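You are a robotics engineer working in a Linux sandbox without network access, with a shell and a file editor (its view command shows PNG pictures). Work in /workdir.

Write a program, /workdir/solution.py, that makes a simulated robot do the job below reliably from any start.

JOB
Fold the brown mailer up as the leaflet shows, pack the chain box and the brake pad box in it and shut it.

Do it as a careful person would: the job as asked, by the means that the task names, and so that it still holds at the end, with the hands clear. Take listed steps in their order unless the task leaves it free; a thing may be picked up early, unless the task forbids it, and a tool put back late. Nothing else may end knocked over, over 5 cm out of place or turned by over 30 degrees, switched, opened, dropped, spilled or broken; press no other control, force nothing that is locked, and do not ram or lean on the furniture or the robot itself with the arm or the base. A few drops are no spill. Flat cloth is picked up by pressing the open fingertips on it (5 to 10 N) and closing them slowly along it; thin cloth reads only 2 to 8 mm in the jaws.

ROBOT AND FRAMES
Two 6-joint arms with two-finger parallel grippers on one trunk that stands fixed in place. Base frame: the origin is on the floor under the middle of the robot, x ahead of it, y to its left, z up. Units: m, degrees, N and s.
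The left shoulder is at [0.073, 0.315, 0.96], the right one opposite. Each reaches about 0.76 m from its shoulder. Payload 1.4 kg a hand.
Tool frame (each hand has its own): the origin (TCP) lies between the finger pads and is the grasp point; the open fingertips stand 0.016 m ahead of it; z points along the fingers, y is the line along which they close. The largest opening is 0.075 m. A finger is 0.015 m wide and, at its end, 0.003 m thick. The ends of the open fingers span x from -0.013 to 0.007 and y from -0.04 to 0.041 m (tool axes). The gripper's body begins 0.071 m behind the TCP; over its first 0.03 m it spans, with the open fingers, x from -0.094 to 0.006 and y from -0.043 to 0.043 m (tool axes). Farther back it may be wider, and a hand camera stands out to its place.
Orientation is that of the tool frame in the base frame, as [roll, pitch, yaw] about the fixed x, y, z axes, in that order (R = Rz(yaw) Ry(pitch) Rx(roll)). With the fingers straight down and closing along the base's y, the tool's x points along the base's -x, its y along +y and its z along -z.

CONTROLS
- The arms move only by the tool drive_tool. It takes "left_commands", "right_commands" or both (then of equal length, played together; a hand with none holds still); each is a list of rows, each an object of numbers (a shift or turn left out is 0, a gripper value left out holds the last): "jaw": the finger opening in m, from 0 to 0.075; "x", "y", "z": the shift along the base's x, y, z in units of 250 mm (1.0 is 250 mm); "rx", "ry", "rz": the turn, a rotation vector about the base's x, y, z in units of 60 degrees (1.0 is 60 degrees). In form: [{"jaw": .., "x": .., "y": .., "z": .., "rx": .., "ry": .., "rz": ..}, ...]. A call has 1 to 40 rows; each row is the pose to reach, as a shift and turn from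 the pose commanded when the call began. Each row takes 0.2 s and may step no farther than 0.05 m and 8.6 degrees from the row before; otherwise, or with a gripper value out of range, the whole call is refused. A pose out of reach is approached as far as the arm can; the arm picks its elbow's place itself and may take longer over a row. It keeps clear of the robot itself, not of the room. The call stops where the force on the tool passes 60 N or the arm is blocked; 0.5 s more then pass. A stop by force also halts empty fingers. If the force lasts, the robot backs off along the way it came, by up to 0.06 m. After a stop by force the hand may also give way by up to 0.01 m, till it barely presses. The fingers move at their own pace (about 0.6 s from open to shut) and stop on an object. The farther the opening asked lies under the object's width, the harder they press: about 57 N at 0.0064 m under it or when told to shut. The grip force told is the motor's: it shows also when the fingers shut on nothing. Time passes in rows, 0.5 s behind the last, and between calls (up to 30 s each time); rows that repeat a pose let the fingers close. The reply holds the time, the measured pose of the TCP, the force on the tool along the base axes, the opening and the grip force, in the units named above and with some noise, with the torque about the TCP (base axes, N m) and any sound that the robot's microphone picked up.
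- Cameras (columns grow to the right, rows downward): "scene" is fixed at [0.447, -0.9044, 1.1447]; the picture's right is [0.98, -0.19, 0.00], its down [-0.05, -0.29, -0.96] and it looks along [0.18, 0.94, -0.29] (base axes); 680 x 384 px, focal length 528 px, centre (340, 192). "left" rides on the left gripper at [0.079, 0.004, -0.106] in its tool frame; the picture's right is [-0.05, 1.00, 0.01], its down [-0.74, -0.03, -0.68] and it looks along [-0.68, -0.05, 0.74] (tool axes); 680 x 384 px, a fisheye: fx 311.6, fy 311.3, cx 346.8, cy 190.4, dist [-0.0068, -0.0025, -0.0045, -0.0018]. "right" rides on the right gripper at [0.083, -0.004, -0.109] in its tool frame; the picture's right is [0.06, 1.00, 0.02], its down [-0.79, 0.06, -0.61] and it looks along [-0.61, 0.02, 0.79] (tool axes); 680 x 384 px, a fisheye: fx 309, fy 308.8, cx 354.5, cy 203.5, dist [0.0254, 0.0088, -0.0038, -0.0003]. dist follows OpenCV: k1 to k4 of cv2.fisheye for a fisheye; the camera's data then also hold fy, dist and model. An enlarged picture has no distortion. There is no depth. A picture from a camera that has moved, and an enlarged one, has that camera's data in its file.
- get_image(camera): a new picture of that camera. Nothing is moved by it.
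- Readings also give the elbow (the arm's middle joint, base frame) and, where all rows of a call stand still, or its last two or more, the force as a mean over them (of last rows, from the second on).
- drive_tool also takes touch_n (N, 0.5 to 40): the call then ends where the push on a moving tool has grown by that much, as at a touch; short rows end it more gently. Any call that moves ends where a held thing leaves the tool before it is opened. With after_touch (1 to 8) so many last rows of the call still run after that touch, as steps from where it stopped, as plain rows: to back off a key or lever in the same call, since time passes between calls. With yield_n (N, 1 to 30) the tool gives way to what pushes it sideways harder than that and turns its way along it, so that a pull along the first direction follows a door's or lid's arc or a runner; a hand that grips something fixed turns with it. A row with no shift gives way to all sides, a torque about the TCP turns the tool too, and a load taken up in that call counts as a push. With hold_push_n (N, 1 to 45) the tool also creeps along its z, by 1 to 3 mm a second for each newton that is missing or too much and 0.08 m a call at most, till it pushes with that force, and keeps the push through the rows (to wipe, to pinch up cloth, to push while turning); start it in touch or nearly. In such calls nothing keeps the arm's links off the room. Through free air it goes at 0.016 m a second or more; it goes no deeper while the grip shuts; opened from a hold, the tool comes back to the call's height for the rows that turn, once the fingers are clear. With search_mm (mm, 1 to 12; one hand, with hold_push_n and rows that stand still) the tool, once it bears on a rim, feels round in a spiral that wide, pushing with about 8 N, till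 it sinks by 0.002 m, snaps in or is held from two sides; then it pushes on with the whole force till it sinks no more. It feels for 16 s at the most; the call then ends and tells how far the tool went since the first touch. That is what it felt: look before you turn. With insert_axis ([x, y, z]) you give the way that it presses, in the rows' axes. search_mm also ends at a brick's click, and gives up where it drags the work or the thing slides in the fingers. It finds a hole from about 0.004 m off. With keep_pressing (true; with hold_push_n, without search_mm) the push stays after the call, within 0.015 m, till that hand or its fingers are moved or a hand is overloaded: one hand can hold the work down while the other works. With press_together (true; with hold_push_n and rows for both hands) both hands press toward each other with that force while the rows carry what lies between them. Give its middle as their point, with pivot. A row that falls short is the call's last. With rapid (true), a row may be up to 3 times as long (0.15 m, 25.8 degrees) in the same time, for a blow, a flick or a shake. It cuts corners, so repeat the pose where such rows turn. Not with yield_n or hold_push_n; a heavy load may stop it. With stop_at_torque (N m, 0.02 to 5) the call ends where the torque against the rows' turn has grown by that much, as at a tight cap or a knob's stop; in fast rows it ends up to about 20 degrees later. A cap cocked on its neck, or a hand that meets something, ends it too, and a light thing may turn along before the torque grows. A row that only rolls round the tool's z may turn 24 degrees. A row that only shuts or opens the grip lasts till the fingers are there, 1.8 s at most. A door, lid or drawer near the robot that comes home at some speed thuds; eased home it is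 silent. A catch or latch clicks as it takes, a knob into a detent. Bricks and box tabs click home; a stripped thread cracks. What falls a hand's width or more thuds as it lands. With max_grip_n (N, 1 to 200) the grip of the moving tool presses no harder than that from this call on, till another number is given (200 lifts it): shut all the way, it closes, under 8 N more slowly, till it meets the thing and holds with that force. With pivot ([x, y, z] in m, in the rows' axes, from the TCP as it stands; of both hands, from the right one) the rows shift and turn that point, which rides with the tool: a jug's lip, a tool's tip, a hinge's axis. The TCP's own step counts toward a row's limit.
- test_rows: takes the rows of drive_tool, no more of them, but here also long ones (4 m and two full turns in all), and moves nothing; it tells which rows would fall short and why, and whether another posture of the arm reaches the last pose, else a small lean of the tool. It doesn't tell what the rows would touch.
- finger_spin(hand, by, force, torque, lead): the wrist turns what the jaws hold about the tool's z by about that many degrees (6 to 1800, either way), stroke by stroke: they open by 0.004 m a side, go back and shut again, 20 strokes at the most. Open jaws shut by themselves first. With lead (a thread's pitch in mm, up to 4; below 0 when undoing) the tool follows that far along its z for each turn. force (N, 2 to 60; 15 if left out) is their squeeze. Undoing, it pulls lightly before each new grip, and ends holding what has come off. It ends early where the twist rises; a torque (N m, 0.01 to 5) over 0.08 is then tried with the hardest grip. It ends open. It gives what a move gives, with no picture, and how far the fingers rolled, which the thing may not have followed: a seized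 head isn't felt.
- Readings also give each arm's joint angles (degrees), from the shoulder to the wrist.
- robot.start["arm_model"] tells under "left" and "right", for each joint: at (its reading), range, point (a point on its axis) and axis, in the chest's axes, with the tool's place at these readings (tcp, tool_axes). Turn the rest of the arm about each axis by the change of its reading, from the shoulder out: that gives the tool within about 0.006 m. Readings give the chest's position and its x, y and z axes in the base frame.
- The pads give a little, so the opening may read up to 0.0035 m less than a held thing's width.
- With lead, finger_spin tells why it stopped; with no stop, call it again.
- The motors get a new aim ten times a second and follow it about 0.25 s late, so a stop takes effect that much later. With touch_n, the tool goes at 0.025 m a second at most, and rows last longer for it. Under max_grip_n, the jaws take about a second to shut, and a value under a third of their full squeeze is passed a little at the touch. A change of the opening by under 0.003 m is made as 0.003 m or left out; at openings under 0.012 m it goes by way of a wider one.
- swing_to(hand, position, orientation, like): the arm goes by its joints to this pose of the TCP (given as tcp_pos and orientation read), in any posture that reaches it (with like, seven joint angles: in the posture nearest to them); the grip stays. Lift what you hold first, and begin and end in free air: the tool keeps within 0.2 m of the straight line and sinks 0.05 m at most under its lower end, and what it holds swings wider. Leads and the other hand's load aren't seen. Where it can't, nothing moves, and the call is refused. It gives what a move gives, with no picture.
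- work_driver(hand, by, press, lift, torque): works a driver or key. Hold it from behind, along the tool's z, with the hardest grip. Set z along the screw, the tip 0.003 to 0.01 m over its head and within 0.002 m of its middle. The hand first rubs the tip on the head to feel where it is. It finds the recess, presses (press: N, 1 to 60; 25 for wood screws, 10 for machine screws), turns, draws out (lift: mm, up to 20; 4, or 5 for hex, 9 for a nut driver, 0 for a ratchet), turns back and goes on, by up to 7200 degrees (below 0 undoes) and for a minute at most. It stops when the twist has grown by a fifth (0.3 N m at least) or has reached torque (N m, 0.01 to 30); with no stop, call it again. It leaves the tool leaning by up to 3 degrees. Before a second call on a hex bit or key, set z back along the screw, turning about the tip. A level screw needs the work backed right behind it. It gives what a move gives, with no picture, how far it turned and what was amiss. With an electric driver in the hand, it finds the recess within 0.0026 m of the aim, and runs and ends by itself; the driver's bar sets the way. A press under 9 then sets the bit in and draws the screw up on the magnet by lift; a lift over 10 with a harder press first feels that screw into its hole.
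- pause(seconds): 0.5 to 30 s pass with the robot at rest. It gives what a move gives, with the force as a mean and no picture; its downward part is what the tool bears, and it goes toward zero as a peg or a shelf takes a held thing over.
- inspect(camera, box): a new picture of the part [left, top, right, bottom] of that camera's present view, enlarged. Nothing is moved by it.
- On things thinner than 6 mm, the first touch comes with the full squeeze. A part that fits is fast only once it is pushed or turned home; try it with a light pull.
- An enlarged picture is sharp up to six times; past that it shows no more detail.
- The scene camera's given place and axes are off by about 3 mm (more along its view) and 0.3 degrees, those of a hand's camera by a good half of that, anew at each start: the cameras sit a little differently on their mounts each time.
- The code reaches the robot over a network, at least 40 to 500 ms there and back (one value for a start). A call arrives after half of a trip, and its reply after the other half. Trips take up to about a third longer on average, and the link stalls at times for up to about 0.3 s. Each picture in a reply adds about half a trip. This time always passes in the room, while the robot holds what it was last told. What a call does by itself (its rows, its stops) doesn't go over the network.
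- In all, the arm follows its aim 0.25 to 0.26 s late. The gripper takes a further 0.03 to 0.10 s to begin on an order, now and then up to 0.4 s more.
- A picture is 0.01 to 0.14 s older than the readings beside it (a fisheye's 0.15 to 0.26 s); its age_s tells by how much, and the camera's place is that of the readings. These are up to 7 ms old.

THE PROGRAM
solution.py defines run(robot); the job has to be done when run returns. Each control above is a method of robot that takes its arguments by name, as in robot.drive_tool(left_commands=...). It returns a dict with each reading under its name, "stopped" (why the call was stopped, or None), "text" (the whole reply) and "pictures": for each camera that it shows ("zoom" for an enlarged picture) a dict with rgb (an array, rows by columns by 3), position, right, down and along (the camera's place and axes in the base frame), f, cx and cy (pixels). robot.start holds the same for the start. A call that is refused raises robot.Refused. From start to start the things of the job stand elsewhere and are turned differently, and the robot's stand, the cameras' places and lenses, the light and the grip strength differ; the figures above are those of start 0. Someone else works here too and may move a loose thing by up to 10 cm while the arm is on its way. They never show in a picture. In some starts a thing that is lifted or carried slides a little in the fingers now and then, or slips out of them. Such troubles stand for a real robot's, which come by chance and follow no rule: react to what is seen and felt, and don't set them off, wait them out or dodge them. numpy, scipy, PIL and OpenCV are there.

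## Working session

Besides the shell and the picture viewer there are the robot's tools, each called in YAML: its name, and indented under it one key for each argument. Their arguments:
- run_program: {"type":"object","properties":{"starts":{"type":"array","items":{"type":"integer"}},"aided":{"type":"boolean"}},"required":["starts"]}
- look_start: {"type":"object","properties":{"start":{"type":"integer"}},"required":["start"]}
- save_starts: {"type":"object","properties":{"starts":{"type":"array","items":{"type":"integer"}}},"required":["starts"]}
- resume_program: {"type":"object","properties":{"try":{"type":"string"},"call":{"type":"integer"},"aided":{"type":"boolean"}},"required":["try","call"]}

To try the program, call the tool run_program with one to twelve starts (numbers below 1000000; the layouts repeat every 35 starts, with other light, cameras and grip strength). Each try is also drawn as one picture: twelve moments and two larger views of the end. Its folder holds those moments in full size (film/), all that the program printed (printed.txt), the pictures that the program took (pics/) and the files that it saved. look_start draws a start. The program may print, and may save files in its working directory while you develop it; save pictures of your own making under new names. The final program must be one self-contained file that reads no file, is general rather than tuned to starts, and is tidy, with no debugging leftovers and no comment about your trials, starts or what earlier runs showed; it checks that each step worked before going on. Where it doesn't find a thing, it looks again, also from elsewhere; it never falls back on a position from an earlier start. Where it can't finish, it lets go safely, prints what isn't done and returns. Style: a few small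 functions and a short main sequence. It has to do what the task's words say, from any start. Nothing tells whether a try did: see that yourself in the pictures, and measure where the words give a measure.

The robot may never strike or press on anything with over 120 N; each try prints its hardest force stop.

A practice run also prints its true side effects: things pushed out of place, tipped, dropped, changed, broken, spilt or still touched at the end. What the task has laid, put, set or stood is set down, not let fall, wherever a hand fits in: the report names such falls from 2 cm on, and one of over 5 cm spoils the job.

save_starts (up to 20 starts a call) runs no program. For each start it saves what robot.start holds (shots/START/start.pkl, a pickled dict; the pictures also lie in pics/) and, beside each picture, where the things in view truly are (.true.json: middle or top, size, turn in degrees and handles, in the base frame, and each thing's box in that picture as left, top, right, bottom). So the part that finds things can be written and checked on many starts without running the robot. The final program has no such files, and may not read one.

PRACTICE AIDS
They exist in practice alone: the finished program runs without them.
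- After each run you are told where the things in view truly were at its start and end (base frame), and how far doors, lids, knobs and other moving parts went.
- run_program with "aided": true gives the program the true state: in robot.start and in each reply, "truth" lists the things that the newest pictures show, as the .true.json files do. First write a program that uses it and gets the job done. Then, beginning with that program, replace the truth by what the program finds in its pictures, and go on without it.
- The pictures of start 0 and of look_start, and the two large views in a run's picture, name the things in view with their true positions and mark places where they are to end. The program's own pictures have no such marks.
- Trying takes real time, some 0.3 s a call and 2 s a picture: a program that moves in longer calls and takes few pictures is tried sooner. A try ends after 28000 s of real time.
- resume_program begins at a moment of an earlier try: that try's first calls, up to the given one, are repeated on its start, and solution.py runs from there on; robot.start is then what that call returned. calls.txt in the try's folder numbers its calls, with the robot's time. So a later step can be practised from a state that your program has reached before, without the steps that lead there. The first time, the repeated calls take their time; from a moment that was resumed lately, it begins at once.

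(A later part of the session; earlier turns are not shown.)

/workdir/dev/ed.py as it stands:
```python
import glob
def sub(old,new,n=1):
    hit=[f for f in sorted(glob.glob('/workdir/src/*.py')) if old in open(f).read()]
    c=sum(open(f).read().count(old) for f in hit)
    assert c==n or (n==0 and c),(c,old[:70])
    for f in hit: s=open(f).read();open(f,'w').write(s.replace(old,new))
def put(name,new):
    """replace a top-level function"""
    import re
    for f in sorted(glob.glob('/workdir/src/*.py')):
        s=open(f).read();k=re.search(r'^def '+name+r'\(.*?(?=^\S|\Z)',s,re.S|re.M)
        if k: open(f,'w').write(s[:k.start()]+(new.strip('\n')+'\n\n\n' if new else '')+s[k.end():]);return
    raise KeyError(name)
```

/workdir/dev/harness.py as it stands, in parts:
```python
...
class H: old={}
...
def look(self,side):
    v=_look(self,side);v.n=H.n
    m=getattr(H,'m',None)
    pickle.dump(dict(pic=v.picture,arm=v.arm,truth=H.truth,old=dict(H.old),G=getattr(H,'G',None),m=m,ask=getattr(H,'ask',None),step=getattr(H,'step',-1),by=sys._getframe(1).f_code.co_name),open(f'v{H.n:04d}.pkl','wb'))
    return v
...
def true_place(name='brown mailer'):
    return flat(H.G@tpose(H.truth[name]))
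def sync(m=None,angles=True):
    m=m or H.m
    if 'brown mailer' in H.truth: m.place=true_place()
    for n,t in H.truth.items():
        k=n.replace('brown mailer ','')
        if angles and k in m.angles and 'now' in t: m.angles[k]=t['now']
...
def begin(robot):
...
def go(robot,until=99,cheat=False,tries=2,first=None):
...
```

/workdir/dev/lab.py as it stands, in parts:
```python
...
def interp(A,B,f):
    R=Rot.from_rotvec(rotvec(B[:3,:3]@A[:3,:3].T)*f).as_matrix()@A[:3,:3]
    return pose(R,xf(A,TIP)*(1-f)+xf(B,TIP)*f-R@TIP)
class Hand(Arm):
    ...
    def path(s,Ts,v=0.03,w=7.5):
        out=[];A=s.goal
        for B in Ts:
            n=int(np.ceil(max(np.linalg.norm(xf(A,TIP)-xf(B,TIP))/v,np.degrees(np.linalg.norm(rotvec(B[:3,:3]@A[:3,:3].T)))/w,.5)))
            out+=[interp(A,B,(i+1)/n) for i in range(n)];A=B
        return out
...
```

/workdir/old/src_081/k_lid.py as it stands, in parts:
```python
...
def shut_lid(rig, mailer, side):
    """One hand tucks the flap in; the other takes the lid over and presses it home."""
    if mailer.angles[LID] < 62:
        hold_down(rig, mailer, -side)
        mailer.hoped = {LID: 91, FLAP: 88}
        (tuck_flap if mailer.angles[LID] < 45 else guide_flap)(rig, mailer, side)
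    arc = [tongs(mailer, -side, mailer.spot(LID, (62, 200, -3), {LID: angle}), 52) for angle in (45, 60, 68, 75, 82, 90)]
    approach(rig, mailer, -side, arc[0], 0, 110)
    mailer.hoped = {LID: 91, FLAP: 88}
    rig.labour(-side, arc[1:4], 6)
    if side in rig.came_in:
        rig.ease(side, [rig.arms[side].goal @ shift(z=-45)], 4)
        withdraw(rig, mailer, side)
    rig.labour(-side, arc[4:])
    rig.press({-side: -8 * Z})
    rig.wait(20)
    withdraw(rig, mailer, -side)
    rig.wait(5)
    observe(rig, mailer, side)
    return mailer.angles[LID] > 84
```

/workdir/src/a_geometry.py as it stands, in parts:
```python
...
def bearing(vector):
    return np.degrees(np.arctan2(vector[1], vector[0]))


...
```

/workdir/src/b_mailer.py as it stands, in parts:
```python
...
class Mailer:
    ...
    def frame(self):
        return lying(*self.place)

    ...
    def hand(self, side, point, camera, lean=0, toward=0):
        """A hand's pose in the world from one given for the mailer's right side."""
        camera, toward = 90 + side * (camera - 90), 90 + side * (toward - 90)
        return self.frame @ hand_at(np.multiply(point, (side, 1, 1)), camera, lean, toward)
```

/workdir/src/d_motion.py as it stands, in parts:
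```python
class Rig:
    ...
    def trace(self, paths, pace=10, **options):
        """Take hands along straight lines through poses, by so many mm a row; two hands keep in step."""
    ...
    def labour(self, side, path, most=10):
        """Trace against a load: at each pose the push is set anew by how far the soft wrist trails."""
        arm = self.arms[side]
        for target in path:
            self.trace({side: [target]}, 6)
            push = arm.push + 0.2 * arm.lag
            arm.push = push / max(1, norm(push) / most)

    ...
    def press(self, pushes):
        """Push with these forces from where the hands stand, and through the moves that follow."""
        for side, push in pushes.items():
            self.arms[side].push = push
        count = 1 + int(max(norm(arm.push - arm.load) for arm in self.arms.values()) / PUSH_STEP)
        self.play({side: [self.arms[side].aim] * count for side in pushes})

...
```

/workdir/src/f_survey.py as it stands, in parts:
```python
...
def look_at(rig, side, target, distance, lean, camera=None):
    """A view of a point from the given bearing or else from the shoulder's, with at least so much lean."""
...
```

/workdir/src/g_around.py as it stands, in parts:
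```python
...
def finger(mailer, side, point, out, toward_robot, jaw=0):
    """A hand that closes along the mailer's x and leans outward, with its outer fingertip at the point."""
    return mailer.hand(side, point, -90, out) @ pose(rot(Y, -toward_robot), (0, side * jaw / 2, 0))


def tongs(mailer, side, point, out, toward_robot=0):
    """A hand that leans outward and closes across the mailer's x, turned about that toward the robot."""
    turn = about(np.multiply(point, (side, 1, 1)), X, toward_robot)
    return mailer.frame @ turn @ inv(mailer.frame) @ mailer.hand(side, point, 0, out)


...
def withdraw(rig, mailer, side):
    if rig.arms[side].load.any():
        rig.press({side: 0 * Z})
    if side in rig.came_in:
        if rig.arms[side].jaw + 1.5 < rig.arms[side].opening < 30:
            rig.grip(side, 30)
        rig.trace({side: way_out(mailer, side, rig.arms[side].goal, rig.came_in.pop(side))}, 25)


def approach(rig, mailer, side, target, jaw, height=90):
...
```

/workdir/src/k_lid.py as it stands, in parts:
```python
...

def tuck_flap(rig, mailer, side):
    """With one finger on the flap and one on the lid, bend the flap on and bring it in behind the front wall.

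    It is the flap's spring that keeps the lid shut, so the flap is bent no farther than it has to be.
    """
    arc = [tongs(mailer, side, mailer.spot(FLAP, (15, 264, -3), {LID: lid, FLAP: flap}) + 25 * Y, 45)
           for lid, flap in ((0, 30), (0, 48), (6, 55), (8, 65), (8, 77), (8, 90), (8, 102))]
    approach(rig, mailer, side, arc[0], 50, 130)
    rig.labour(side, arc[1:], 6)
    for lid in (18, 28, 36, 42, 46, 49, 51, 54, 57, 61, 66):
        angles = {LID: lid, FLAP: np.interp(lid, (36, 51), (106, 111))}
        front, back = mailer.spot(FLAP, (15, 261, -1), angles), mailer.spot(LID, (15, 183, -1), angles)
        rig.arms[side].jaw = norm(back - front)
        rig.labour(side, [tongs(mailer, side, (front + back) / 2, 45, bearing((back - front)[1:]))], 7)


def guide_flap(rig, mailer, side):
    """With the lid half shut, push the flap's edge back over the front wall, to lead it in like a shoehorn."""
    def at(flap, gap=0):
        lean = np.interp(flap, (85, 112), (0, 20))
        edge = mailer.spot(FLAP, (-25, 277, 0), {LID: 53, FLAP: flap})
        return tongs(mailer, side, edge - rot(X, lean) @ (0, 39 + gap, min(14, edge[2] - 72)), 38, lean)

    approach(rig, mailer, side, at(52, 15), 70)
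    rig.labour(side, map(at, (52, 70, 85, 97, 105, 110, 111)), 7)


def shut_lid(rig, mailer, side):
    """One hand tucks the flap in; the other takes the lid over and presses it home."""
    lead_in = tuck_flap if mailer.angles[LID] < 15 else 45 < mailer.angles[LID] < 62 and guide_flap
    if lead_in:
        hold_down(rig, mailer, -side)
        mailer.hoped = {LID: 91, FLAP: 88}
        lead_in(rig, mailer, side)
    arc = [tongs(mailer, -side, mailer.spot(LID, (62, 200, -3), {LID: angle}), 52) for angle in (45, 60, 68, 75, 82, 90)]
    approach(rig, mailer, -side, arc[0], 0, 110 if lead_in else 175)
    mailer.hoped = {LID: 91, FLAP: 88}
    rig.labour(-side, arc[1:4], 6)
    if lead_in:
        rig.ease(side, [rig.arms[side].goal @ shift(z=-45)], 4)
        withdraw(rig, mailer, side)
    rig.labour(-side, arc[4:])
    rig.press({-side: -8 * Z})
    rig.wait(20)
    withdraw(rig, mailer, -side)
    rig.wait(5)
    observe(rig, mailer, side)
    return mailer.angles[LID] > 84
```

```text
truly, parts that move: brown mailer left front ear turns from 90 (shut) to 0 (open) degrees: -0 at the start, -17.1 to 144.8 on the way, 89.5 at the end; brown mailer left outer wall turns from 90 (shut) to 0 (open) degrees: -0 at the start, -2.3 to 90.4 on the way, 89.6 at the end; brown mailer left wall top turns from 90 (shut) to 0 (open) degrees: 0 at the start, 0 to 100 on the way, 80.8 at the end; brown mailer left inner wall turns from 90 (shut) to 0 (open) degrees: 0 at the start, -0.8 to 108.8 on the way, 98.5 at the end; brown mailer front wall turns from 90 (shut) to 0 (open) degrees: 0 at the start, 0 to 142.5 on the way, 89.2 at the end; brown mailer left back ear turns from 90 (shut) to 0 (open) degrees: 0 at the start, -8.9 to 140.9 on the way, 89.5 at the end; brown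 mailer back wall turns from 90 (shut) to 0 (open) degrees: -0 at the start, -0 to 140.4 on the way, 91.2 at the end; brown mailer right front ear turns from 90 (shut) to 0 (open) degrees: -0 at the start, -17.1 to 144.5 on the way, 89.5 at the end
reached S19 @734

start 59: the program ran to its end; ended at 1360 s after 637 calls; force stops 0; side effects: none; picture: runs/083_start59/film.png
truly, at the start (base frame, m): brown mailer middle [0.466, 0.01, 0.749], turned -93.0 degrees; chain box middle [0.536, 0.38, 0.757], turned -96.0 degrees; brown mailer inside top [0.47, 0.009, 0.75], turned -93.0 degrees; brake pad box middle [0.469, -0.284, 0.756], turned 110.0 degrees; brown mailer right front ear middle [0.377, -0.1, 0.749], turned to -0.0 degrees (shut 90.0, open 0.0); brown mailer front wall middle [0.381, 0.013, 0.749], turned to 0.0 degrees (shut 90.0, open 0.0); brown mailer right outer wall middle [0.46, -0.115, 0.749], turned to -0.0 degrees (shut 90.0, open 0.0); brown mailer right wall top middle [0.459, -0.15, 0.749], turned to 0.0 degrees (shut 90.0, open 0.0); brown mailer right inner wall middle [0.457, -0.184, 0.749], turned to 0.0 degrees (shut 90.0, open 0.0); brown mailer left front ear middle [0.387, 0.127, 0.749], turned to -0.0 degrees (shut 90.0, open 0.0); brown mailer right back ear middle [0.545, -0.108, 0.749], turned to 0.0 degrees (shut 90.0, open 0.0); brown mailer back wall middle [0.551, 0.006, 0.749], turned to -0.0 degrees (shut 90.0, open 0.0); brown mailer left outer wall middle [0.471, 0.134, 0.749], turned to -0.0 degrees (shut 90.0, open 0.0); brown mailer left wall top middle [0.473, 0.169, 0.749], turned to 0.0 degrees (shut 90.0, open 0.0); brown mailer right lid wing middle [0.631, -0.103, 0.749], turned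 to 0.0 degrees (shut 90.0, open 0.0); brown mailer left back ear middle [0.555, 0.12, 0.749], turned to 0.0 degrees (shut 90.0, open 0.0)
truly, at the end (base frame, m): brown mailer middle [0.428, 0.015, 0.749], turned -83.0 degrees; chain box middle [0.441, 0.022, 0.76], turned 96.0 degrees; brown mailer inside top [0.432, 0.015, 0.75], turned -83.0 degrees; brake pad box middle [0.436, 0.019, 0.778], turned -83.0 degrees; brown mailer left wall top middle [0.417, 0.104, 0.812], turned to 84.7 degrees (shut 90.0, open 0.0); brown mailer left outer wall middle [0.417, 0.108, 0.78], turned to 89.6 degrees (shut 90.0, open 0.0); brown mailer left inner wall middle [0.417, 0.101, 0.781], turned to 94.6 degrees (shut 90.0, open 0.0); brown mailer left lid wing middle [0.419, 0.095, 0.786], turned to 93.6 degrees (shut 90.0, open 0.0); brown mailer right wall top middle [0.438, -0.075, 0.812], turned to 80.3 degrees (shut 90.0, open 0.0); brown mailer right outer wall middle [0.439, -0.078, 0.78], turned to 89.6 degrees (shut 90.0, open 0.0); brown mailer right lid wing middle [0.438, -0.065, 0.786], turned to 94.6 degrees (shut 90.0, open 0.0); brown mailer right inner wall middle [0.438, -0.071, 0.782], turned to 99.0 degrees (shut 90.0, open 0.0); brown mailer lid middle [0.428, 0.015, 0.809], turned to 91.4 degrees (shut 90.0, open 0.0); brown mailer tuck flap middle [0.377, 0.009, 0.779], turned to 88.2 degrees (shut 90.0, open 0.0); brown mailer front wall middle [0.374, 0.008, 0.78], turned to 89.2 degrees (shut 90.0, open 0.0); brown mailer back wall middle [0.481, 0.021, 0.78], turned to 91.1 degrees (shut 90.0, open 0.0)
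truly, parts that move: brown mailer right front ear turns from 90 (shut) to 0 (open) degrees: -0 at the start, -10.6 to 145.1 on the way, 89.5 at the end; brown mailer front wall turns from 90 (shut) to 0 (open) degrees: 0 at the start, 0 to 140 on the way, 89.2 at the end; brown mailer right outer wall turns from 90 (shut) to 0 (open) degrees: -0 at the start, -0 to 91.7 on the way, 89.6 at the end; brown mailer right wall top turns from 90 (shut) to 0 (open) degrees: 0 at the start, -0.3 to 88.6 on the way, 80.3 at the end; brown mailer right inner wall turns from 90 (shut) to 0 (open) degrees: 0 at the start, 0 to 109.3 on the way, 99 at the end; brown mailer left front ear turns from 90 (shut) to 0 (open) degrees: -0 at the start, -10.6 to 143.9 on the way, 89.5 at the end; brown mailer right back ear turns from 90 (shut) to 0 (open) degrees: 0 at the start, -9.8 to 139 on the way, 89.5 at the end; brown mailer back wall turns from 90 (shut) to 0 (open) degrees: -0 at the start, -0 to 140.9 on the way, 91.1 at the end
reached S19 @637
```

```bash
cd /workdir/dev; for n in 41 45 46 51 52 53 54 55 56 57 58 59; do echo "== $n"; awk '/^S[0-9]/{s=$1} /trouble|not done|failed|>>/{if($0!~/click/)print s,$0}' ../runs/083_start$n/log.txt | sed 's/; the commanded.*//; s/lbe=.*lw=/lw=/' | cut -c1-150; done
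```

```text
== 41
S6   not done @233 [405.8   2.5 -89.8] M[-0.1  1.2  0.1] lw=2 l=1 rbe=-1 rfe=-11 rw=16 tf=-1
S11   not done @378 [405.5   1.1 -88.9] M[-1.5  0.6  0.2] bw=84 fw=87 lw=1 l=1 rbe=84 rfe=87
S11   not done @412 [406.3   0.6 -88.8] M[-2.  -0.2  0.1] bw=84 fw=87 lw=1 l=1 rbe=84 rfe=87 riw=1
S12   not done @514 [406.8   7.3 -88.6] M[ 3.7 -0.9 -0.1] bw=88 fw=88 liw=1 lw=1 l=1 rbe=90 rfe=90 riw=97 row=90 rwt=83
S18   >>#742 stopped in row 1 (right hand): the held thing left the tool
== 45
S11   not done @383 [ 370.4 -109.2  -82.3] M[1.9 0.6 0.2] bw=78 lw=1 rbe=84 rfe=85 riw=63 row=52 rwt=50
S12   not done @491 [411.   -3.4 -90.7] M[ 0.6  0.5 -0.4] bw=88 fw=88 lfe=86 liw=1 lw=1 l=1 rbe=90 rfe=90 riw=94 row=90 rwt=86
S14   trouble @596 the brake pad box is no longer there
S18   >>#731 stopped in row 1 (right hand): the held thing left the tool
S18   >>#733 stopped in row 1 (right hand): the held thing left the tool
== 46
S18   >>#626 stopped in row 1 (right hand): the held thing left the tool
S18   not done @654 [426.   12.7 -85.8] M[ 0.2  0.7 -0. ] lw=94 rbe=90 rfe=90 riw=96 row=90 rwt=84 rw=94
S18   not done @692 [464.4   3.  -81.9] M[0.4 0.3 1.1] lw=94 rfe=90 riw=96 row=90 rwt=84 rw=94 tf=63
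S18   trouble @699 the holding hand slipped off
S18   trouble @710 the holding hand slipped off
S18   not done @752 [514.7  -2.6 -77.6] M[-2.1  1.5  0.8] lw=94 rbe=90 rfe=90 riw=96 row=90 rwt=84 rw=94
== 51
S18   not done @651 [413.    5.2 -87.8] M[-0.6  0.2 -0.3] lw=96 rfe=90 riw=98 row=90 rwt=81 rw=95 tf=46
S18   not done @689 [449.5   5.7 -76. ] M[ 1.2  0.5 -0.1] lw=95 rfe=90 riw=98 row=90 rwt=81 rw=95 tf=52
S18   not done @708 [449.7   5.5 -75.6] M[ 0.9  0.2 -0.5] lw=95 rfe=90 riw=98 row=90 rwt=81 rw=95 tf=48
S18   not done @746 [486.5  10.  -66.8] M[ 0.2 -0.4 -0.3] lw=95 rfe=90 riw=98 row=90 rwt=81 rw=95 tf=53
S18   not done @765 [485.3  10.4 -66.4] M[ 1.1  0.5 -0.7] lw=95 rbe=90 rfe=90 riw=98 row=90 rwt=81 rw=95
== 52
S6   not done @220 [407.7  -3.2 -87.4] M[ 0.  -1.6 -0.5] lw=2 l=1 rbe=-1 rfe=-7 rw=16 tf=-1
S12   not done @433 [412.7   0.7 -86.7] M[-0.   0.4  0.7] bw=88 fw=88 lfe=84 liw=1 lw=1 l=1 rbe=90 rfe=90 riw=99 row=90 rwt=81 rw=1
S18   not done @690 [407.    2.4 -84.9] M[-0.4 -0.9  0.9] lw=94 rbe=90 rfe=90 riw=98 row=90 rwt=81 rw=94
S18   not done @728 [441.3   2.2 -74.5] M[-1.6  0.2  0.6] lw=94 rfe=90 riw=98 row=90 rwt=81 rw=94 tf=53
S18   not done @747 [440.8   5.1 -74.6] M[ 1.3 -0.1  0.7] lw=94 rfe=90 riw=98 row=90 rwt=81 rw=94 tf=48
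S18   not done @785 [476.6  11.8 -63.8] M[ 0.6 -1.  -0.1] lw=94 rfe=90 riw=98 row=90 rwt=81 rw=94 tf=55
S18   trouble @795 a place is out of reach for the right hand
== 53
S12   not done @383 [411.8   2.3 -87.8] M[ 3.4 -0.6 -0.3] bw=88 fw=88 lfe=84 liw=1 lw=1 l=1 rbe=90 rfe=90 riw=100 row=90 rwt=81
S18   >>#620 stopped in row 1 (right hand): the held thing left the tool
S18   not done @647 [411.9   3.  -87.8] M[ 2.1 -0.6  0.8] lw=94 rbe=90 riw=99 row=90 rwt=80 rw=94 tf=48
S18   not done @685 [412.1   1.7 -87.1] M[0.8 0.1 1. ] lw=94 l=54 riw=99 row=90 rwt=80 rw=93 tf=51
== 54
S2   >>#115 heard: thud
S12   observe failed
S12   trouble @479 the mailer does not look as it should
S12   observe failed
S12   observe failed
S12   observe failed
S12   observe failed
== 55
S12   not done @416 [416.7  -1.4 -87.6] M[-1.3  0.8  0.5] bw=88 fw=88 lfe=85 liw=2 lw=1 l=1 rbe=90 rfe=90 riw=99 row=90 rwt=82
S18   >>#641 stopped in row 1 (right hand): the held thing left the tool
== 56
S18   >>#603 stopped in row 2 (right hand): the held thing left the tool
S18   >>#605 stopped in row 1 (right hand): the held thing left the tool
== 57
S18   >>#585 stopped in row 2 (right hand): the held thing left the tool
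S18   >>#587 stopped in row 1 (right hand): the held thing left the tool
== 58
S12   not done @398 [417.1  20.7 -86.3] M[-0.3 -1.5 -0.5] bw=88 fw=88 lfe=86 lw=1 l=1 rbe=90 rfe=90 riw=96 row=90 rwt=84 rw=1
S12   not done @470 [426.4  22.6 -87.3] M[ 0.4 -6.9  0.4] lw=1 l=1 rbe=90 rfe=90 riw=95 row=90 rwt=85 rw=1
S12   observe failed
S12   trouble @490 the mailer does not look as it should
== 59
```

```bash
cd /workdir/dev && ./tr 608 654 083_start46 | cut -c1-140 | sed 's/; the comm.*//'; echo; ./tr 662 690 083_start46 | cut -c1-140;  echo; ./tr 659 672 083_start51 | cut -c1-140
```

```text
#608 L[-185 -15 130] e[0 0 0] w6 R[204 16 261] e[-1 0 0] w75 | 
#609 L[-90 -1 66] e[1 -1 2] w6 | 
#610 L[-97 -10 52] e[-6 -10 -12] p[0 0 -28] w7 | 
#611 R[170 19 195] e[-2 0 1] w75 | 
#614 L[-98 -12 52] e[-6 -10 -12] p[0 0 -28] w7 R[184 -15 130] e[-1 0 0] w50 | 
#615 R[14 60 209] e[-1 -1 1] w50 | 
#616 R[15 49 200] e[0 -1 0] w50 | 
#617 R[13 35 194] e[-2 2 1] w50 | tf=56 l=5
#618 R[14 24 185] e[-1 0 1] w50 | tf=65 l=7 bw=91
#619 R[15 22 176] e[0 0 1] p[1 0 0] w50 | tf=73 l=9
#620 R[15 20 168] e[0 -1 1] p[1 0 0] w50 | tf=84
#621 R[15 19 159] e[0 -4 2] p[1 0 -1] w50 | tf=94
#622 R[13 15 140] e[-2 4 4] p[1 1 -1] w50 | tf=107 l=11
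#623 R[14 3 129] e[-1 3 2] p[1 0 -2] w50 | tf=110 l=22
#624 R[15 -7 120] e[0 2 1] p[2 0 -3] w50 | l=32
#625 R[16 -16 110] e[1 -3 -2] p[2 -1 -4] w50 | tf=106 l=43
#626 L[-89 0 64] e[3 2 0] p[0 0 -28] w6 R[14 -19 106] e[-1 -3 -1] p[2 0 -4] w49 | M[409 13 -87] l=47
#626 >> stopped in row 1 (right hand): the held thing left the tool
#627 L[-148 -61 18] e[-56 -59 -47] p[0 0 -28] w6 R[24 -21 99] e[9 -5 -8] p[2 0 -4] w49 | M[411 7 -86] tf=99 l=55
#628 R[23 -22 96] e[8 -5 -7] p[1 1 -3] w49 | l=58
#629 R[19 -17 98] e[4 2 -2] p[0 2 -2] w48 | M[425 10 -85] tf=89
#630 R[17 -18 96] e[2 3 0] p[-1 2 -2] w48 | M[427 11 -86] l=60
#631 R[16 -20 93] e[1 2 1] p[-2 2 -2] w48 | l=62
#632 R[15 -23 88] e[0 1 0] p[-2 2 -2] w48 | tf=86 l=66
#633 R[15 -25 80] e[0 0 0] p[-3 2 -3] w48 | tf=84 l=70
#634 L[-94 -4 62] e[-2 -2 -3] w6 | 
#635 L[-185 -15 129] e[0 0 -1] w6 | 
#636 L[-185 -15 130] e[0 0 0] w0 | 
#638 L[-61 -3 127] e[1 -1 1] w0 | tf=82
#639 L[-62 -16 110] e[0 0 0] w0 | 
#640 L[-62 -20 101] e[0 1 1] w0 | 
#641 L[-61 -24 92] e[1 1 2] w0 R[15 -27 79] e[0 -1 -1] p[-3 2 -3] w48 | tf=75 l=74
#642 R[49 -43 105] e[3 0 -2] w48 | tf=62
#643 R[188 -16 128] e[3 -1 -2] w48 | 
#644 L[-61 -29 81] e[1 -1 1] p[0 0 -1] w0 | l=81
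#645 L[-59 -27 73] e[3 2 4] p[0 0 -1] w0 | tf=54 l=86 fw=91
#646 L[-62 -32 69] e[0 -3 0] p[0 0 -8] w0 | tf=43
#647 | tf=40
#648 L[-59 -29 72] e[3 0 3] w0 | tf=47
#649 L[-185 -16 130] e[0 -1 0] w0 | 
#651 R[174 19 192] e[2 -1 -2] w75 | 
#652 R[172 20 194] e[0 1 0] w75 | 

#665 L[-97 -11 52] e[-7 -11 -13] p[0 0 -28] w8 R[186 -14 129] e[1 1 -1] w70 | 
#666 R[-25 -137 101] e[0 0 1] w70 | 
#667 R[-25 -124 100] e[0 -1 0] w70 | tf=56
#668 R[-25 -117 85] e[0 -1 1] w70 | tf=71
#669 R[-25 -109 73] e[0 -3 0] p[0 1 0] w70 | tf=84
#670 R[-25 -97 66] e[0 -2 0] p[0 1 0] w70 | M[427 13 -85] tf=94
#671 R[-25 -88 62] e[0 0 0] p[0 2 0] w70 | tf=102 l=51
#672 R[-25 -82 61] e[0 1 1] p[0 2 -1] w70 | tf=106 bw=89
#673 R[-25 -82 60] e[0 0 0] p[0 2 -1] w70 | 
#674 L[-88 -1 65] e[1 0 1] w6 R[-23 -80 60] e[1 2 0] p[0 2 -1] w70 | M[442 14 -86] tf=89
#675 L[-185 -16 129] e[0 -1 -1] w6 | M[444 14 -86]
#676 L[-185 -15 130] e[0 0 0] w0 | tf=86
#677 L[-63 0 127] e[-1 1 0] w0 R[-22 -79 59] e[3 3 0] p[0 2 -1] w70 | M[454 3 -85] tf=77 l=54
#678 L[-61 -5 114] e[1 11 4] w0 R[-17 -84 55] e[8 -2 -4] p[0 2 -1] w69 | M[462 2 -83] tf=62 l=61
#679 L[-66 -32 96] e[-4 -11 -4] p[0 -2 -1] w0 R[-21 -80 58] e[4 2 -2] p[0 2 -1] w70 | M[465 3 -81] tf=64 l=57
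#680 L[-62 -27 92] e[0 -2 1] w0 | 
#681 R[3 -93 93] e[0 1 0] w70 | l=54
#682 R[185 -15 130] e[0 0 0] w70 | 
#683 L[-63 -29 81] e[-1 -1 0] p[0 0 -1] w0 | 
#684 L[-62 -29 70] e[0 0 1] p[1 0 -1] w0 | 
#685 L[-78 -43 52] e[-16 -14 -17] p[0 0 -8] w0 | 
#687 L[-63 -30 67] e[-1 -1 -2] w0 | 
#688 L[-186 -16 130] e[-1 -1 0] w0 | 
#690 R[180 16 188] e[0 -1 0] w75 | 

#662 L[-93 -13 55] e[-3 -10 -9] p[0 0 -28] w4 R[186 -14 130] e[1 1 0] w70 | 
#663 R[-24 -139 101] e[1 -1 1] w70 | 
#664 R[-24 -125 100] e[1 -3 0] w70 | tf=54 l=51
#665 R[-24 -117 85] e[1 -1 1] p[0 1 0] w70 | tf=72
#666 R[-24 -109 74] e[1 -2 1] p[0 1 0] w70 | tf=85
#667 R[-25 -98 66] e[0 -2 0] p[-1 1 0] w70 | tf=94
#668 R[-25 -87 63] e[0 1 1] p[-1 2 0] w70 | tf=102 l=48 bw=89
#669 R[-25 -82 61] e[0 1 2] p[-1 2 -1] w70 | tf=105
#670 R[-25 -82 60] e[0 1 1] p[-1 2 -1] w70 | 
#671 L[-88 -4 67] e[2 -1 3] w6 | 
#672 L[-185 -15 129] e[0 0 -1] w6 R[-25 -81 61] e[0 1 2] p[-1 2 -1] w70 | M[415 7 -88]
```

```bash
cd /workdir/dev && grep -A8 "^S12" ../runs/083_start54/log.txt | cut -c1-160; awk '{n=substr($1,2)+0; if(n>=425&&n<=472)print}' ../runs/083_start54/trace.txt | grep -v ' | $' | sed 's/ [a-z_]*\/\([a-z_]*\/[a-z_]*\) / \1 /' | cut -c1-170; ./tr 108 118 083_start54 | cut -c1-150
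```

```text
S12 @400 locking the left inner wall
  #407 see[1.2 0.9 0.3] lfe=88/84 lbe=85/83 rw=-2/1 
  #422 see[ 0.9 -0.7  0.6] lfe=88/84 lbe=85/83 low=3/0 lwt=16/21 liw=5/4 rw=-2/1 
  observe failed
  trouble @479 the mailer does not look as it should
  observe failed
  observe failed
  observe failed
  observe failed
#427 roll_in/trace L[-190 -9 5] e[0 1 -1] w0 | liw=6 lwt=26 low=2
#428 roll_in/trace L[-170 -9 5] e[0 1 -1] w0 | liw=9 lwt=34 low=6
#430 labour/trace L[-167 -9 25] e[0 1 -1] p[0 0 1] w0 | row=90 low=11
#431 labour/trace L[-163 -9 40] e[-3 1 -2] p[0 0 1] w0 | liw=6 lwt=29 low=20
#432 labour/trace L[-153 -9 52] e[0 1 0] p[0 0 1] w10 | low=36
#433 labour/trace L[-143 -10 61] e[1 0 3] p[1 -1 2] w20 | low=50
#434 labour/trace L[-131 -12 64] e[1 -2 2] p[0 -1 1] w32 | low=62 lbe=86
#435 labour/trace L[-117 -11 66] e[1 -1 3] p[0 0 1] w43 | low=74 lfe=88
#436 labour/trace L[-101 -11 65] e[0 -1 1] p[0 0 1] w43 | low=86 lbe=89
#437 labour/trace L[-89 -11 68] e[0 -1 0] p[0 0 1] w32 | lwt=38 low=90 lfe=90
#438 labour/trace L[-89 -10 70] e[1 0 0] p[0 0 1] w26 | lwt=34
#439 labour/trace L[-88 -10 68] e[-1 1 2] p[0 0 1] w26 | lwt=47 liw=9
#440 labour/trace L[-86 -10 63] e[0 0 0] p[0 0 1] w26 | M[427 1 -88] lwt=75
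#441 labour/trace L[-86 -10 60] e[-2 0 3] p[0 0 1] w26 | lwt=97
#442 labour/trace L[-82 -8 53] e[2 2 3] p[1 0 0] w26 | lwt=100 liw=28
#443 labour/trace L[-89 -8 64] e[-1 2 -2] w26 | lwt=75 liw=15 low=84
#444 labour/trace L[-84 -8 64] e[2 2 1] w26 | lwt=72 low=90
#445 labour/trace L[-84 -9 58] e[0 1 0] p[0 -1 0] w26 | lwt=96
#446 labour/trace L[-81 -9 53] e[2 1 3] p[0 -1 0] w26 | lwt=100 liw=28
#447 labour/trace L[-82 -10 43] e[2 0 3] p[-1 -2 0] w26 | liw=45
#448 labour/trace L[-84 -12 33] e[0 -2 1] p[-1 -2 -1] w26 | liw=58
#449 labour/trace L[-83 -14 22] e[1 -3 0] p[-1 -2 -1] w26 | liw=61
#450 ease/trace L[-82 -12 21] e[3 -2 -1] w26 | lwt=98
#452 withdraw/grip R[89 -22 49] e[0 0 1] w30 | rwt=78
#454 roll_in/trace L[-86 -10 23] e[3 0 1] w26 | M[429 7 -88]
#455 seat_tabs/grip L[-85 -8 24] e[4 2 2] w8 | M[434 -2 -86] liw=112 lwt=68
#457 seat_tabs/press L[-91 -18 12] e[-2 -8 -10] p[0 0 -35] w8 | tilt=2
#468 withdraw/press L[-87 -7 24] e[2 3 2] w8 | tilt=0
#469 withdraw/grip L[-88 -7 23] e[1 3 1] w30 | M[432 6 -87] liw=89 lwt=71
#470 withdraw/trace L[-185 -15 130] e[0 0 0] w30 | M[385 126 -103] low=88 liw=84 lwt=67 l=-0 tilt=37
#471 look_at/glide L[-157 3 191] e[2 1 0] w75 | M[394 88 -94] lfe=85 low=52 liw=63 lwt=53 lbe=85 tilt=88
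#108 L[-151 -152 1] e[-3 1 1] p[0 0 -2] w0 R[98 41 0] e[2 1 0] p[0 0 -2] w0 | M[426 -15 -96]
#109 L[-151 -163 1] e[-4 0 1] p[0 0 -2] w0 R[92 38 -1] e[2 1 0] p[0 0 -2] w0 | M[421 -10 -94]
#110 L[-151 -174 0] e[-4 -1 0] p[0 0 -2] w0 R[85 34 0] e[1 0 0] p[0 0 -2] w0 | M[417 -4 -92]
#111 L[-148 -185 0] e[-1 -2 0] p[0 0 -2] w0 R[80 31 0] e[2 0 0] p[0 0 -2] w0 | M[411 -1 -90]
#112 R[78 32 -1] e[0 1 -1] p[-1 0 -2] w0 | 
#113 R[77 33 -1] e[0 2 -1] p[-1 0 -2] w0 | 
#114 L[-150 -184 0] e[-3 -2 0] w0 R[79 33 0] e[1 2 0] w0 | 
#115 L[-150 -183 119] e[-3 0 -1] w0 R[79 31 119] e[1 0 -1] w0 | M[398 -5 -90]
#115 >> heard: thud
#116 L[-432 -124 199] e[-2 -2 -1] w0 R[144 59 119] e[1 0 -1] w0 | 
#117 R[59 -21 191] e[0 -2 -2] w75 | 
```

```bash
cd /workdir/dev && cat > tk <<'E'
#!/usr/bin/env python
import sys,re,glob
for p in sys.argv[1:]:
  for f in sorted(glob.glob(f'/workdir/runs/{p}*/trace.txt')):
    o=[];l=tf='?';on=False;M=None
    for s in open(f):
        a=re.search(r' l=(-?\d+)',s);b=re.search(r' tf=(-?\d+)',s);m=re.search(r'M\[(.*?)\]',s)
        if a:l=a[1]
        if b:tf=b[1]
        d=''
        if m:
            N=[int(v) for v in m[1].split()]
            if M: d='M%+d%+d'%(N[0]-M[0],N[1]-M[1])
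            M=N
        if 'tuck_flap/labour' in s or on and 'go_on' in s:
            on=True;e=re.search(r'R\[.*?\] e\[(.*?)\]',s);e=e[1].split() if e else '???'
            o.append(f'{l}/{tf}({e[1]},{e[2]}){d}')
        elif on and 'left the tool' in s: o.append('STOP')
        elif on: print(f.split('/')[-2][2:].replace('_start','_'),*o[int(__import__('os').environ.get('K',5)):]);o=[];on=False
E
chmod +x tk; ./tk 083 082_start{32,34,42,43,44,46,48}
```

```text
3_41 9/96(-4,2) 11/111(6,2) 22/111(4,1) 35/110(-1,-1) 44/107(-3,-3) 49/105(-4,-1) STOP 53/105(-6,-6) 56/105(-5,-5) 56/105(-3,-4) 56/112(1,-1) 56/116(4,1) 58/116(5,3) 63/116(3,1)
3_45 9/96(-3,2) 14/105(3,4) 24/108(1,2) 33/108(0,1) 41/108(-1,-1) 46/108(-2,-1) STOP 46/108(-2,-3) 48/118(2,-2) STOP 48/118(3,-3) 50/118(2,-3) 53/116(1,-4) 57/116(0,-4) 60/116(0,-3) 65/116(-1,-2)
3_46 9/94(-4,2) 11/107(4,4) 22/110(3,2) 32/110(2,1) 43/106(-3,-2) 47/106(-3,-1)M+2-2 STOP 55/99(-5,-8)M+2-6 58/99(-5,-7) 58/89(2,-2)M+14+3 60/89(3,0)M+2+1 62/89(2,1) 66/86(1,0) 70/84(0,0)
3_51 9/94(-4,2) 12/110(7,3) 24/104(1,0) 34/104(0,-1) 39/98(0,-1) 44/95(0,-2) 48/92(0,-3) 51/89(-1,-4) 54/89(-1,-3) 58/89(-2,-3) 62/87(-2,-3) 68/87(-3,-3)
3_52 9/94(-5,2) 9/104(5,3) 21/106(4,1) 33/102(-1,0) 43/95(-2,-3) 48/91(-1,-5) 50/91(0,-4) 53/86(-1,-4) 56/86(-1,-4) 59/84(-2,-3) 63/84(-2,-3) 68/83(-2,-3)
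3_53 9/96(-1,2) 12/104(4,3) 23/104(2,1) 32/104(1,0) 42/102(-2,-2) 48/100(-3,-3) 52/102(-4,-2) STOP 54/99(-4,-6) 57/99(-5,-6) 59/99(-4,-5) 59/99(-3,-2) 59/101(-1,2) 59/101(-1,6)
3_55 9/93(-3,2) 12/107(3,4) 24/110(2,0) 33/110(0,0) 42/107(-3,-2) 48/107(-4,-2) STOP 48/107(-4,-3) 52/107(-4,-3) 54/107(-2,-4) 56/110(-1,-3) 59/112(1,-3) 63/112(2,-1) 66/115(3,-1)
3_56 9/94(-4,2) 12/105(3,4) 23/107(2,2) 32/107(0,1) 37/107(0,4) STOP 44/104(-4,-4) 49/109(-3,-3)M+2-1 STOP 49/109(-2,-4) 51/109(-3,-3) 53/109(-2,-3) 56/109(-1,-3) 58/112(0,-3) 61/113(2,-2) 66/113(2,-2)
3_57 9/93(-4,2) 12/105(3,4) 23/108(1,2) 32/108(0,1) 42/108(-3,0) STOP 45/104(-4,-4) 49/109(-2,-3)M+2-1 STOP 49/109(-2,-5) 52/109(-3,-4) 54/109(-2,-4) 57/109(-1,-3) 60/112(1,-2) 62/112(2,0) 67/115(2,0)
3_58 8/95(-4,2) 15/105(0,3) 26/107(0,1) 34/107(0,0) 41/107(-2,-1) 41/120(4,-2) 45/120(3,-1) 47/120(1,-1) 50/120(1,-2) 54/120(0,-2) 58/120(0,-2) 62/120(0,-1)
3_59 9/94(-4,1) 17/102(-2,3) 27/106(0,0) 36/106(0,-1) 43/106(-1,-2) 47/111(0,-2) 50/111(0,-2) 52/111(0,-1) 55/114(1,-1) 58/114(2,-1) 62/114(2,-1) 67/114(1,0)
2_32 9/95(-2,1) 18/104(-1,1) 29/106(-2,0) 38/106(-1,-1) 44/108(-1,-2) 47/111(1,0) 51/111(1,-1) 53/114(0,-1) 55/114(1,0) 58/114(1,0) 62/114(1,0) 68/114(0,-1)
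2_34 9/95(-1,3) 11/109(4,4) 22/112(3,0) 32/112(1,0) 42/109(-2,-2) 46/109(-2,-1) STOP 51/109(-5,-6) 54/109(-4,-5) 56/109(-4,-5) 58/109(-3,-4) 60/109(-2,-3) 63/112(0,-1) 68/114(1,-2)
2_42 9/94(-3,2) 18/102(-2,2) 27/107(0,0) 36/107(-1,-1) 43/107(-1,-1) 47/110(-1,-2) 49/114(2,-1) 51/114(1,-1) 54/116(2,-1) 57/116(2,0) 61/116(2,0) 66/116(1,-1)
2_43 8/94(-5,2) 11/109(4,3) 22/111(2,2) 30/111(1,2) 44/104(-6,-3) 50/104(-6,-2) STOP 50/104(-6,-5) 54/104(-7,-4) STOP 54/102(-6,-6)M+1+2 57/102(-5,-5) 57/104(?,?) 57/109(1,-1) 63/109(1,-1) 67/109(1,-1)
2_44 10/94(-3,2) 15/104(1,4) 25/105(0,2) 34/105(-1,1) 41/105(-2,0) 48/108(-2,-3) 51/110(-1,-4) 53/110(0,-3) 53/119(5,-2) 58/114(1,-3) 61/114(1,-2) 66/114(1,-2)
2_46 9/96(-3,1) 11/108(4,4) 23/112(3,0) 31/112(1,0) 43/108(-3,-3) 48/108(-3,-2) STOP 50/105(-5,-5) 56/105(-5,-7)M+1-3 57/105(1,-5)M+6+0 57/102(3,-1)M+5+2 57/102(5,2)M+2+2 57/102(5,6) 57/106(7,10)M+1+2
2_48 9/93(-3,2) 17/104(0,1) 27/106(0,1) 35/106(0,0) 42/106(-2,-2) 46/110(-1,-2) 48/113(1,-2) 50/113(0,-1) 54/113(0,-2) 57/113(1,-1) 60/113(1,-1) 65/113(0,-1)
```

```bash
cd /workdir/dev && mkdir -p ../old/src_083 && cp ../src/*.py ../old/src_083/ && python - <<'E'
from ed import *
put('guide_flap','')
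put('tuck_flap','''
def tuck_flap(rig, mailer, side):
    """Bend the flap on with one finger; with the other on the lid, bring it in behind the front wall.

    It is the flap's spring that keeps the lid shut, so the flap is bent no farther than it has to be.
    """
    def on_flap(give, flap):
        lid = min(rest + give, 76 - 0.27 * flap)
        lean = max(0, lid - 36)
        point = mailer.spot(FLAP, (15, 264, -3), {LID: lid, FLAP: flap})
        return tongs(mailer, side, point + rot(X, lean) @ Y * jaw / 2, 45, lean)

    rest = mailer.angles[LID] if mailer.angles[LID] > 8 else 0
    jaw = 50 + rest / 4
    approach(rig, mailer, side, on_flap(0, 30), jaw, 130)
    rig.labour(side, map(on_flap, (0, 6, 8, 8, 8, 8), (48, 55, 65, 77, 90, 102)), 6)
    for lid in (18, 28, 36, 42, 45, 45, 46, 46, 48, 51, 54, 57, 61, 66):
        if lid > min(rest + 8, 44):
            angles = {LID: lid, FLAP: np.interp(lid, (18, 45), (106, 112))}
            front, back = mailer.spot(FLAP, (15, 261, -1), angles), mailer.spot(LID, (15, 183, -1), angles)
            rig.arms[side].jaw = norm(back - front)
            rig.labour(side, [tongs(mailer, side, (front + back) / 2, 45, bearing((back - front)[1:]))], 7)
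''')
sub("""    lead_in = tuck_flap if mailer.angles[LID] < 15 else 45 < mailer.angles[LID] < 62 and guide_flap
    if lead_in:
""","""    if mailer.angles[LID] < 62:
""")
sub("        lead_in(rig, mailer, side)","        tuck_flap(rig, mailer, side)")
sub("110 if lead_in else 175)","110)")
sub("    if lead_in:\n","    if side in rig.came_in:\n")
E
cat > ../solution.py <<'E'
import sys;sys.path.insert(0,'/workdir/dev')
from harness import *
import harness as h
def run(robot):
    rig,m=h.begin(robot);H.cheat=False
    if H.n>640:
        h.begin=lambda r:(rig,m)
        return go(robot,tries=2)
    look_at(rig,RIGHT,m.hand(RIGHT,(65,25,30),0)[:3,3],330,10,-100)
    a=rig.arms[LEFT]
    for inward,jaw in ((0,5),(6,5),(10,5),(6,8)):
        o=[]
        for x in (91,93,95,97):
            rig.look(RIGHT);sync(m,False);p=m.place.copy()
            spot=finger(m,LEFT,(x+(jaw-5)*.5,0,63-(jaw-5)*.5),35,15,jaw)
            approach(rig,m,LEFT,spot,jaw)
            rig.press({LEFT:-28*Z+inward*m.frame[:3,0]})
            rig.look(RIGHT);e=(inv(m.frame)@(a.hand-spot))[:3,3]
            o.append(f'{x}: e{e.round()} w{a.opening:.0f} M{(true_place()-p).round()}')
            withdraw(rig,m,LEFT)
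            if norm(e)>45: break
        print(inward,jaw,*o)
E
python dry.py 083_start51/651; python dry.py 082_start46/649
```

```text
reached S19 @665
calls 665
reached S19 @664
calls 664
```

resume_program:
  try: "083_start46"
  call: 607
  aided: true

```text
start 46: the program ran to its end; ended at 1588 s after 147 calls; force stops 0; side effects: none; picture: runs/084_start46/film.png
truly, at the start (base frame, m): brown mailer middle [0.388, 0.0, 0.743], turned -80.0 degrees; chain box middle [0.465, 0.323, 0.751], turned -77.0 degrees; brown mailer inside top [0.392, 0.001, 0.745], turned -80.0 degrees; brake pad box middle [0.444, -0.307, 0.75], turned -68.0 degrees; brown mailer right front ear middle [0.326, -0.127, 0.743], turned to -0.0 degrees (shut 90.0, open 0.0); brown mailer front wall middle [0.305, -0.015, 0.743], turned to 0.0 degrees (shut 90.0, open 0.0); brown mailer right outer wall middle [0.411, -0.123, 0.743], turned to -0.0 degrees (shut 90.0, open 0.0); brown mailer right wall top middle [0.417, -0.157, 0.743], turned to 0.0 degrees (shut 90.0, open 0.0); brown mailer left front ear middle [0.285, 0.097, 0.743], turned to -0.0 degrees (shut 90.0, open 0.0); brown mailer right inner wall middle [0.424, -0.191, 0.743], turned to 0.0 degrees (shut 90.0, open 0.0); brown mailer left outer wall middle [0.366, 0.123, 0.743], turned to -0.0 degrees (shut 90.0, open 0.0); brown mailer right back ear middle [0.492, -0.096, 0.743], turned to 0.0 degrees (shut 90.0, open 0.0); brown mailer back wall middle [0.473, 0.016, 0.743], turned to -0.0 degrees (shut 90.0, open 0.0); brown mailer left wall top middle [0.359, 0.157, 0.743], turned to 0.0 degrees (shut 90.0, open 0.0); brown mailer left back ear middle [0.45, 0.127, 0.743], turned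 to 0.0 degrees (shut 90.0, open 0.0); brown mailer left inner wall middle [0.353, 0.191, 0.743], turned to 0.0 degrees (shut 90.0, open 0.0)
truly, at the end (base frame, m): brown mailer middle [0.413, 0.008, 0.743], turned -86.0 degrees; chain box middle [0.429, 0.01, 0.754], turned -86.0 degrees; brown mailer inside top [0.417, 0.008, 0.745], turned -86.0 degrees; brake pad box middle [0.421, 0.011, 0.772], turned 94.0 degrees; brown mailer left lid wing middle [0.439, 0.091, 0.859], turned to 94.3 degrees (shut 90.0, open 0.0); brown mailer right lid wing middle [0.452, -0.069, 0.859], turned to 94.3 degrees (shut 90.0, open 0.0); brown mailer left wall top middle [0.406, 0.098, 0.806], turned to 93.6 degrees (shut 90.0, open 0.0); brown mailer left outer wall middle [0.406, 0.101, 0.775], turned to 89.6 degrees (shut 90.0, open 0.0); brown mailer left front ear middle [0.376, 0.096, 0.774], turned to 89.5 degrees (shut 90.0, open 0.0); brown mailer left inner wall middle [0.407, 0.094, 0.775], turned to 85.7 degrees (shut 90.0, open 0.0); brown mailer left back ear middle [0.437, 0.1, 0.774], turned to 89.5 degrees (shut 90.0, open 0.0); brown mailer right wall top middle [0.42, -0.082, 0.807], turned to 83.7 degrees (shut 90.0, open 0.0); brown mailer tuck flap middle [0.448, 0.011, 0.928], turned to 53.1 degrees (shut 90.0, open 0.0); brown mailer right outer wall middle [0.421, -0.085, 0.775], turned to 89.6 degrees (shut 90.0, open 0.0); brown mailer right inner wall middle [0.42, -0.078, 0.776], turned to 95.6 degrees (shut 90.0, open 0.0); brown mailer right back ear middle [0.451, -0.079, 0.774], turned to 89.5 degrees (shut 90.0, open 0.0)
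truly, parts that move: brown mailer right front ear turns from 90 (shut) to 0 (open) degrees: -0 at the start, -16.6 to 144.7 on the way, 89.5 at the end; brown mailer front wall turns from 90 (shut) to 0 (open) degrees: 0 at the start, 0 to 142.3 on the way, 89.6 at the end; brown mailer right outer wall turns from 90 (shut) to 0 (open) degrees: -0 at the start, -0 to 90.9 on the way, 89.6 at the end; brown mailer right wall top turns from 90 (shut) to 0 (open) degrees: 0 at the start, -0.3 to 91.5 on the way, 83.7 at the end; brown mailer left front ear turns from 90 (shut) to 0 (open) degrees: -0 at the start, -16.6 to 144.5 on the way, 89.5 at the end; brown mailer right inner wall turns from 90 (shut) to 0 (open) degrees: 0 at the start, 0 to 111 on the way, 95.6 at the end; brown mailer left outer wall turns from 90 (shut) to 0 (open) degrees: -0 at the start, -2.1 to 90.4 on the way, 89.6 at the end; brown mailer right back ear turns from 90 (shut) to 0 (open) degrees: 0 at the start, -7.8 to 140.7 on the way, 89.5 at the end
resume mismatch 0.3
0 5 91: e[ -4. -10. -10.] w4 M[0. 0. 0.] 93: e[ -7. -11. -13.] w7 M[-0.  1.  0.] 95: e[ -7. -11. -14.] w7 M[0. 0. 1.] 97: e[-55. -59. -47.] w6 M[0. 0. 1.]
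6 5 91: e[ -1. -10.  -8.] w5 M[0. 0. 0.] 93: e[ -3. -12. -11.] w7 M[-1. -1.  0.] 95: e[ -2. -11. -10.] w7 M[0. 0. 0.] 97: e[ -4. -11. -11.] w7 M[0. 0. 0.]
10 5 91: e[  0. -10.  -7.] w5 M[0. 0. 0.] 93: e[ -1. -10.  -9.] w5 M[0. 0. 0.] 95: e[ -0. -10.  -9.] w7 M[0. 0. 0.] 97: e[ -0. -10.  -9.] w7 M[0. 0. 0.]
6 8 91: e[ -2. -10.  -9.] w6 M[0. 0. 0.] 93: e[ -2. -10. -11.] w9 M[-1. -0.  0.] 95: e[ -2. -10. -11.] w9 M[0. 0. 1.] 97: e[ -3. -12. -11.] w9 M[0. 0. 0.]
```

resume_program:
  try: "083_start51"
  call: 651
  aided: true

```text
start 51: the program ran to its end; ended at 1598 s after 97 calls; force stops 0; side effects: none; picture: runs/085_start51/film.png
truly, at the start (base frame, m): brown mailer middle [0.433, -0.044, 0.75], turned -67.0 degrees; chain box middle [0.414, 0.317, 0.758], turned 47.0 degrees; brown mailer inside top [0.437, -0.043, 0.752], turned -67.0 degrees; brake pad box middle [0.432, -0.266, 0.757], turned -72.0 degrees; brown mailer left inner wall middle [0.357, 0.135, 0.75], turned to 0.0 degrees (shut 90.0, open 0.0); brown mailer left wall top middle [0.37, 0.103, 0.75], turned to 0.0 degrees (shut 90.0, open 0.0); brown mailer left outer wall middle [0.384, 0.071, 0.75], turned to -0.0 degrees (shut 90.0, open 0.0); brown mailer left front ear middle [0.311, 0.028, 0.75], turned to -0.0 degrees (shut 90.0, open 0.0); brown mailer left back ear middle [0.466, 0.093, 0.75], turned to 0.0 degrees (shut 90.0, open 0.0); brown mailer front wall middle [0.354, -0.077, 0.75], turned to 0.0 degrees (shut 90.0, open 0.0); brown mailer left lid wing middle [0.548, 0.119, 0.75], turned to 0.0 degrees (shut 90.0, open 0.0); brown mailer back wall middle [0.512, -0.011, 0.75], turned to -0.0 degrees (shut 90.0, open 0.0); brown mailer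 lid middle [0.589, 0.022, 0.75], turned to -0.0 degrees (shut 90.0, open 0.0); brown mailer right front ear middle [0.4, -0.182, 0.75], turned to -0.0 degrees (shut 90.0, open 0.0); brown mailer right outer wall middle [0.482, -0.159, 0.75], turned to -0.0 degrees (shut 90.0, open 0.0); brown mailer right back ear middle [0.555, -0.116, 0.75], turned to 0.0 degrees (shut 90.0, open 0.0)
truly, at the end (base frame, m): brown mailer middle [0.415, 0.008, 0.75], turned -87.0 degrees; chain box middle [0.431, 0.006, 0.761], turned -86.0 degrees; brake pad box middle [0.423, 0.01, 0.779], turned -87.0 degrees; brown mailer left wall top middle [0.411, 0.098, 0.813], turned to 86.7 degrees (shut 90.0, open 0.0); brown mailer left lid wing middle [0.407, 0.088, 0.824], turned to 95.4 degrees (shut 90.0, open 0.0); brown mailer left outer wall middle [0.41, 0.101, 0.782], turned to 89.6 degrees (shut 90.0, open 0.0); brown mailer left front ear middle [0.381, 0.097, 0.78], turned to 89.5 degrees (shut 90.0, open 0.0); brown mailer left inner wall middle [0.411, 0.094, 0.783], turned to 92.7 degrees (shut 90.0, open 0.0); brown mailer left back ear middle [0.44, 0.099, 0.78], turned to 89.5 degrees (shut 90.0, open 0.0); brown mailer right lid wing middle [0.415, -0.072, 0.824], turned to 94.9 degrees (shut 90.0, open 0.0); brown mailer right wall top middle [0.419, -0.082, 0.814], turned to 81.0 degrees (shut 90.0, open 0.0); brown mailer right outer wall middle [0.419, -0.085, 0.782], turned to 89.6 degrees (shut 90.0, open 0.0); brown mailer tuck flap middle [0.354, 0.005, 0.867], turned to 45.6 degrees (shut 90.0, open 0.0); brown mailer right inner wall middle [0.419, -0.078, 0.783], turned to 98.2 degrees (shut 90.0, open 0.0); brown mailer right front ear middle [0.389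, -0.083, 0.78], turned to 89.5 degrees (shut 90.0, open 0.0); brown mailer right back ear middle [0.449, -0.081, 0.78], turned to 89.5 degrees (shut 90.0, open 0.0)
truly, parts that move: brown mailer left inner wall turns from 90 (shut) to 0 (open) degrees: 0 at the start, -0.2 to 107.1 on the way, 92.7 at the end; brown mailer left wall top turns from 90 (shut) to 0 (open) degrees: 0 at the start, -0.3 to 99.9 on the way, 86.7 at the end; brown mailer left outer wall turns from 90 (shut) to 0 (open) degrees: -0 at the start, -2 to 90.4 on the way, 89.6 at the end; brown mailer left front ear turns from 90 (shut) to 0 (open) degrees: -0 at the start, -23 to 144.4 on the way, 89.5 at the end; brown mailer left back ear turns from 90 (shut) to 0 (open) degrees: 0 at the start, -11 to 140.5 on the way, 89.5 at the end; brown mailer front wall turns from 90 (shut) to 0 (open) degrees: 0 at the start, 0 to 144.7 on the way, 91.2 at the end; brown mailer left lid wing turns from 90 (shut) to 0 (open) degrees: 0 at the start, 0 to 159.7 on the way, 95.4 at the end; brown mailer back wall turns from 90 (shut) to 0 (open) degrees: -0 at the start, -0 to 141.4 on the way, 91.2 at the end
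resume mismatch 0.2
FAILED S18 shutting the lid @748
```

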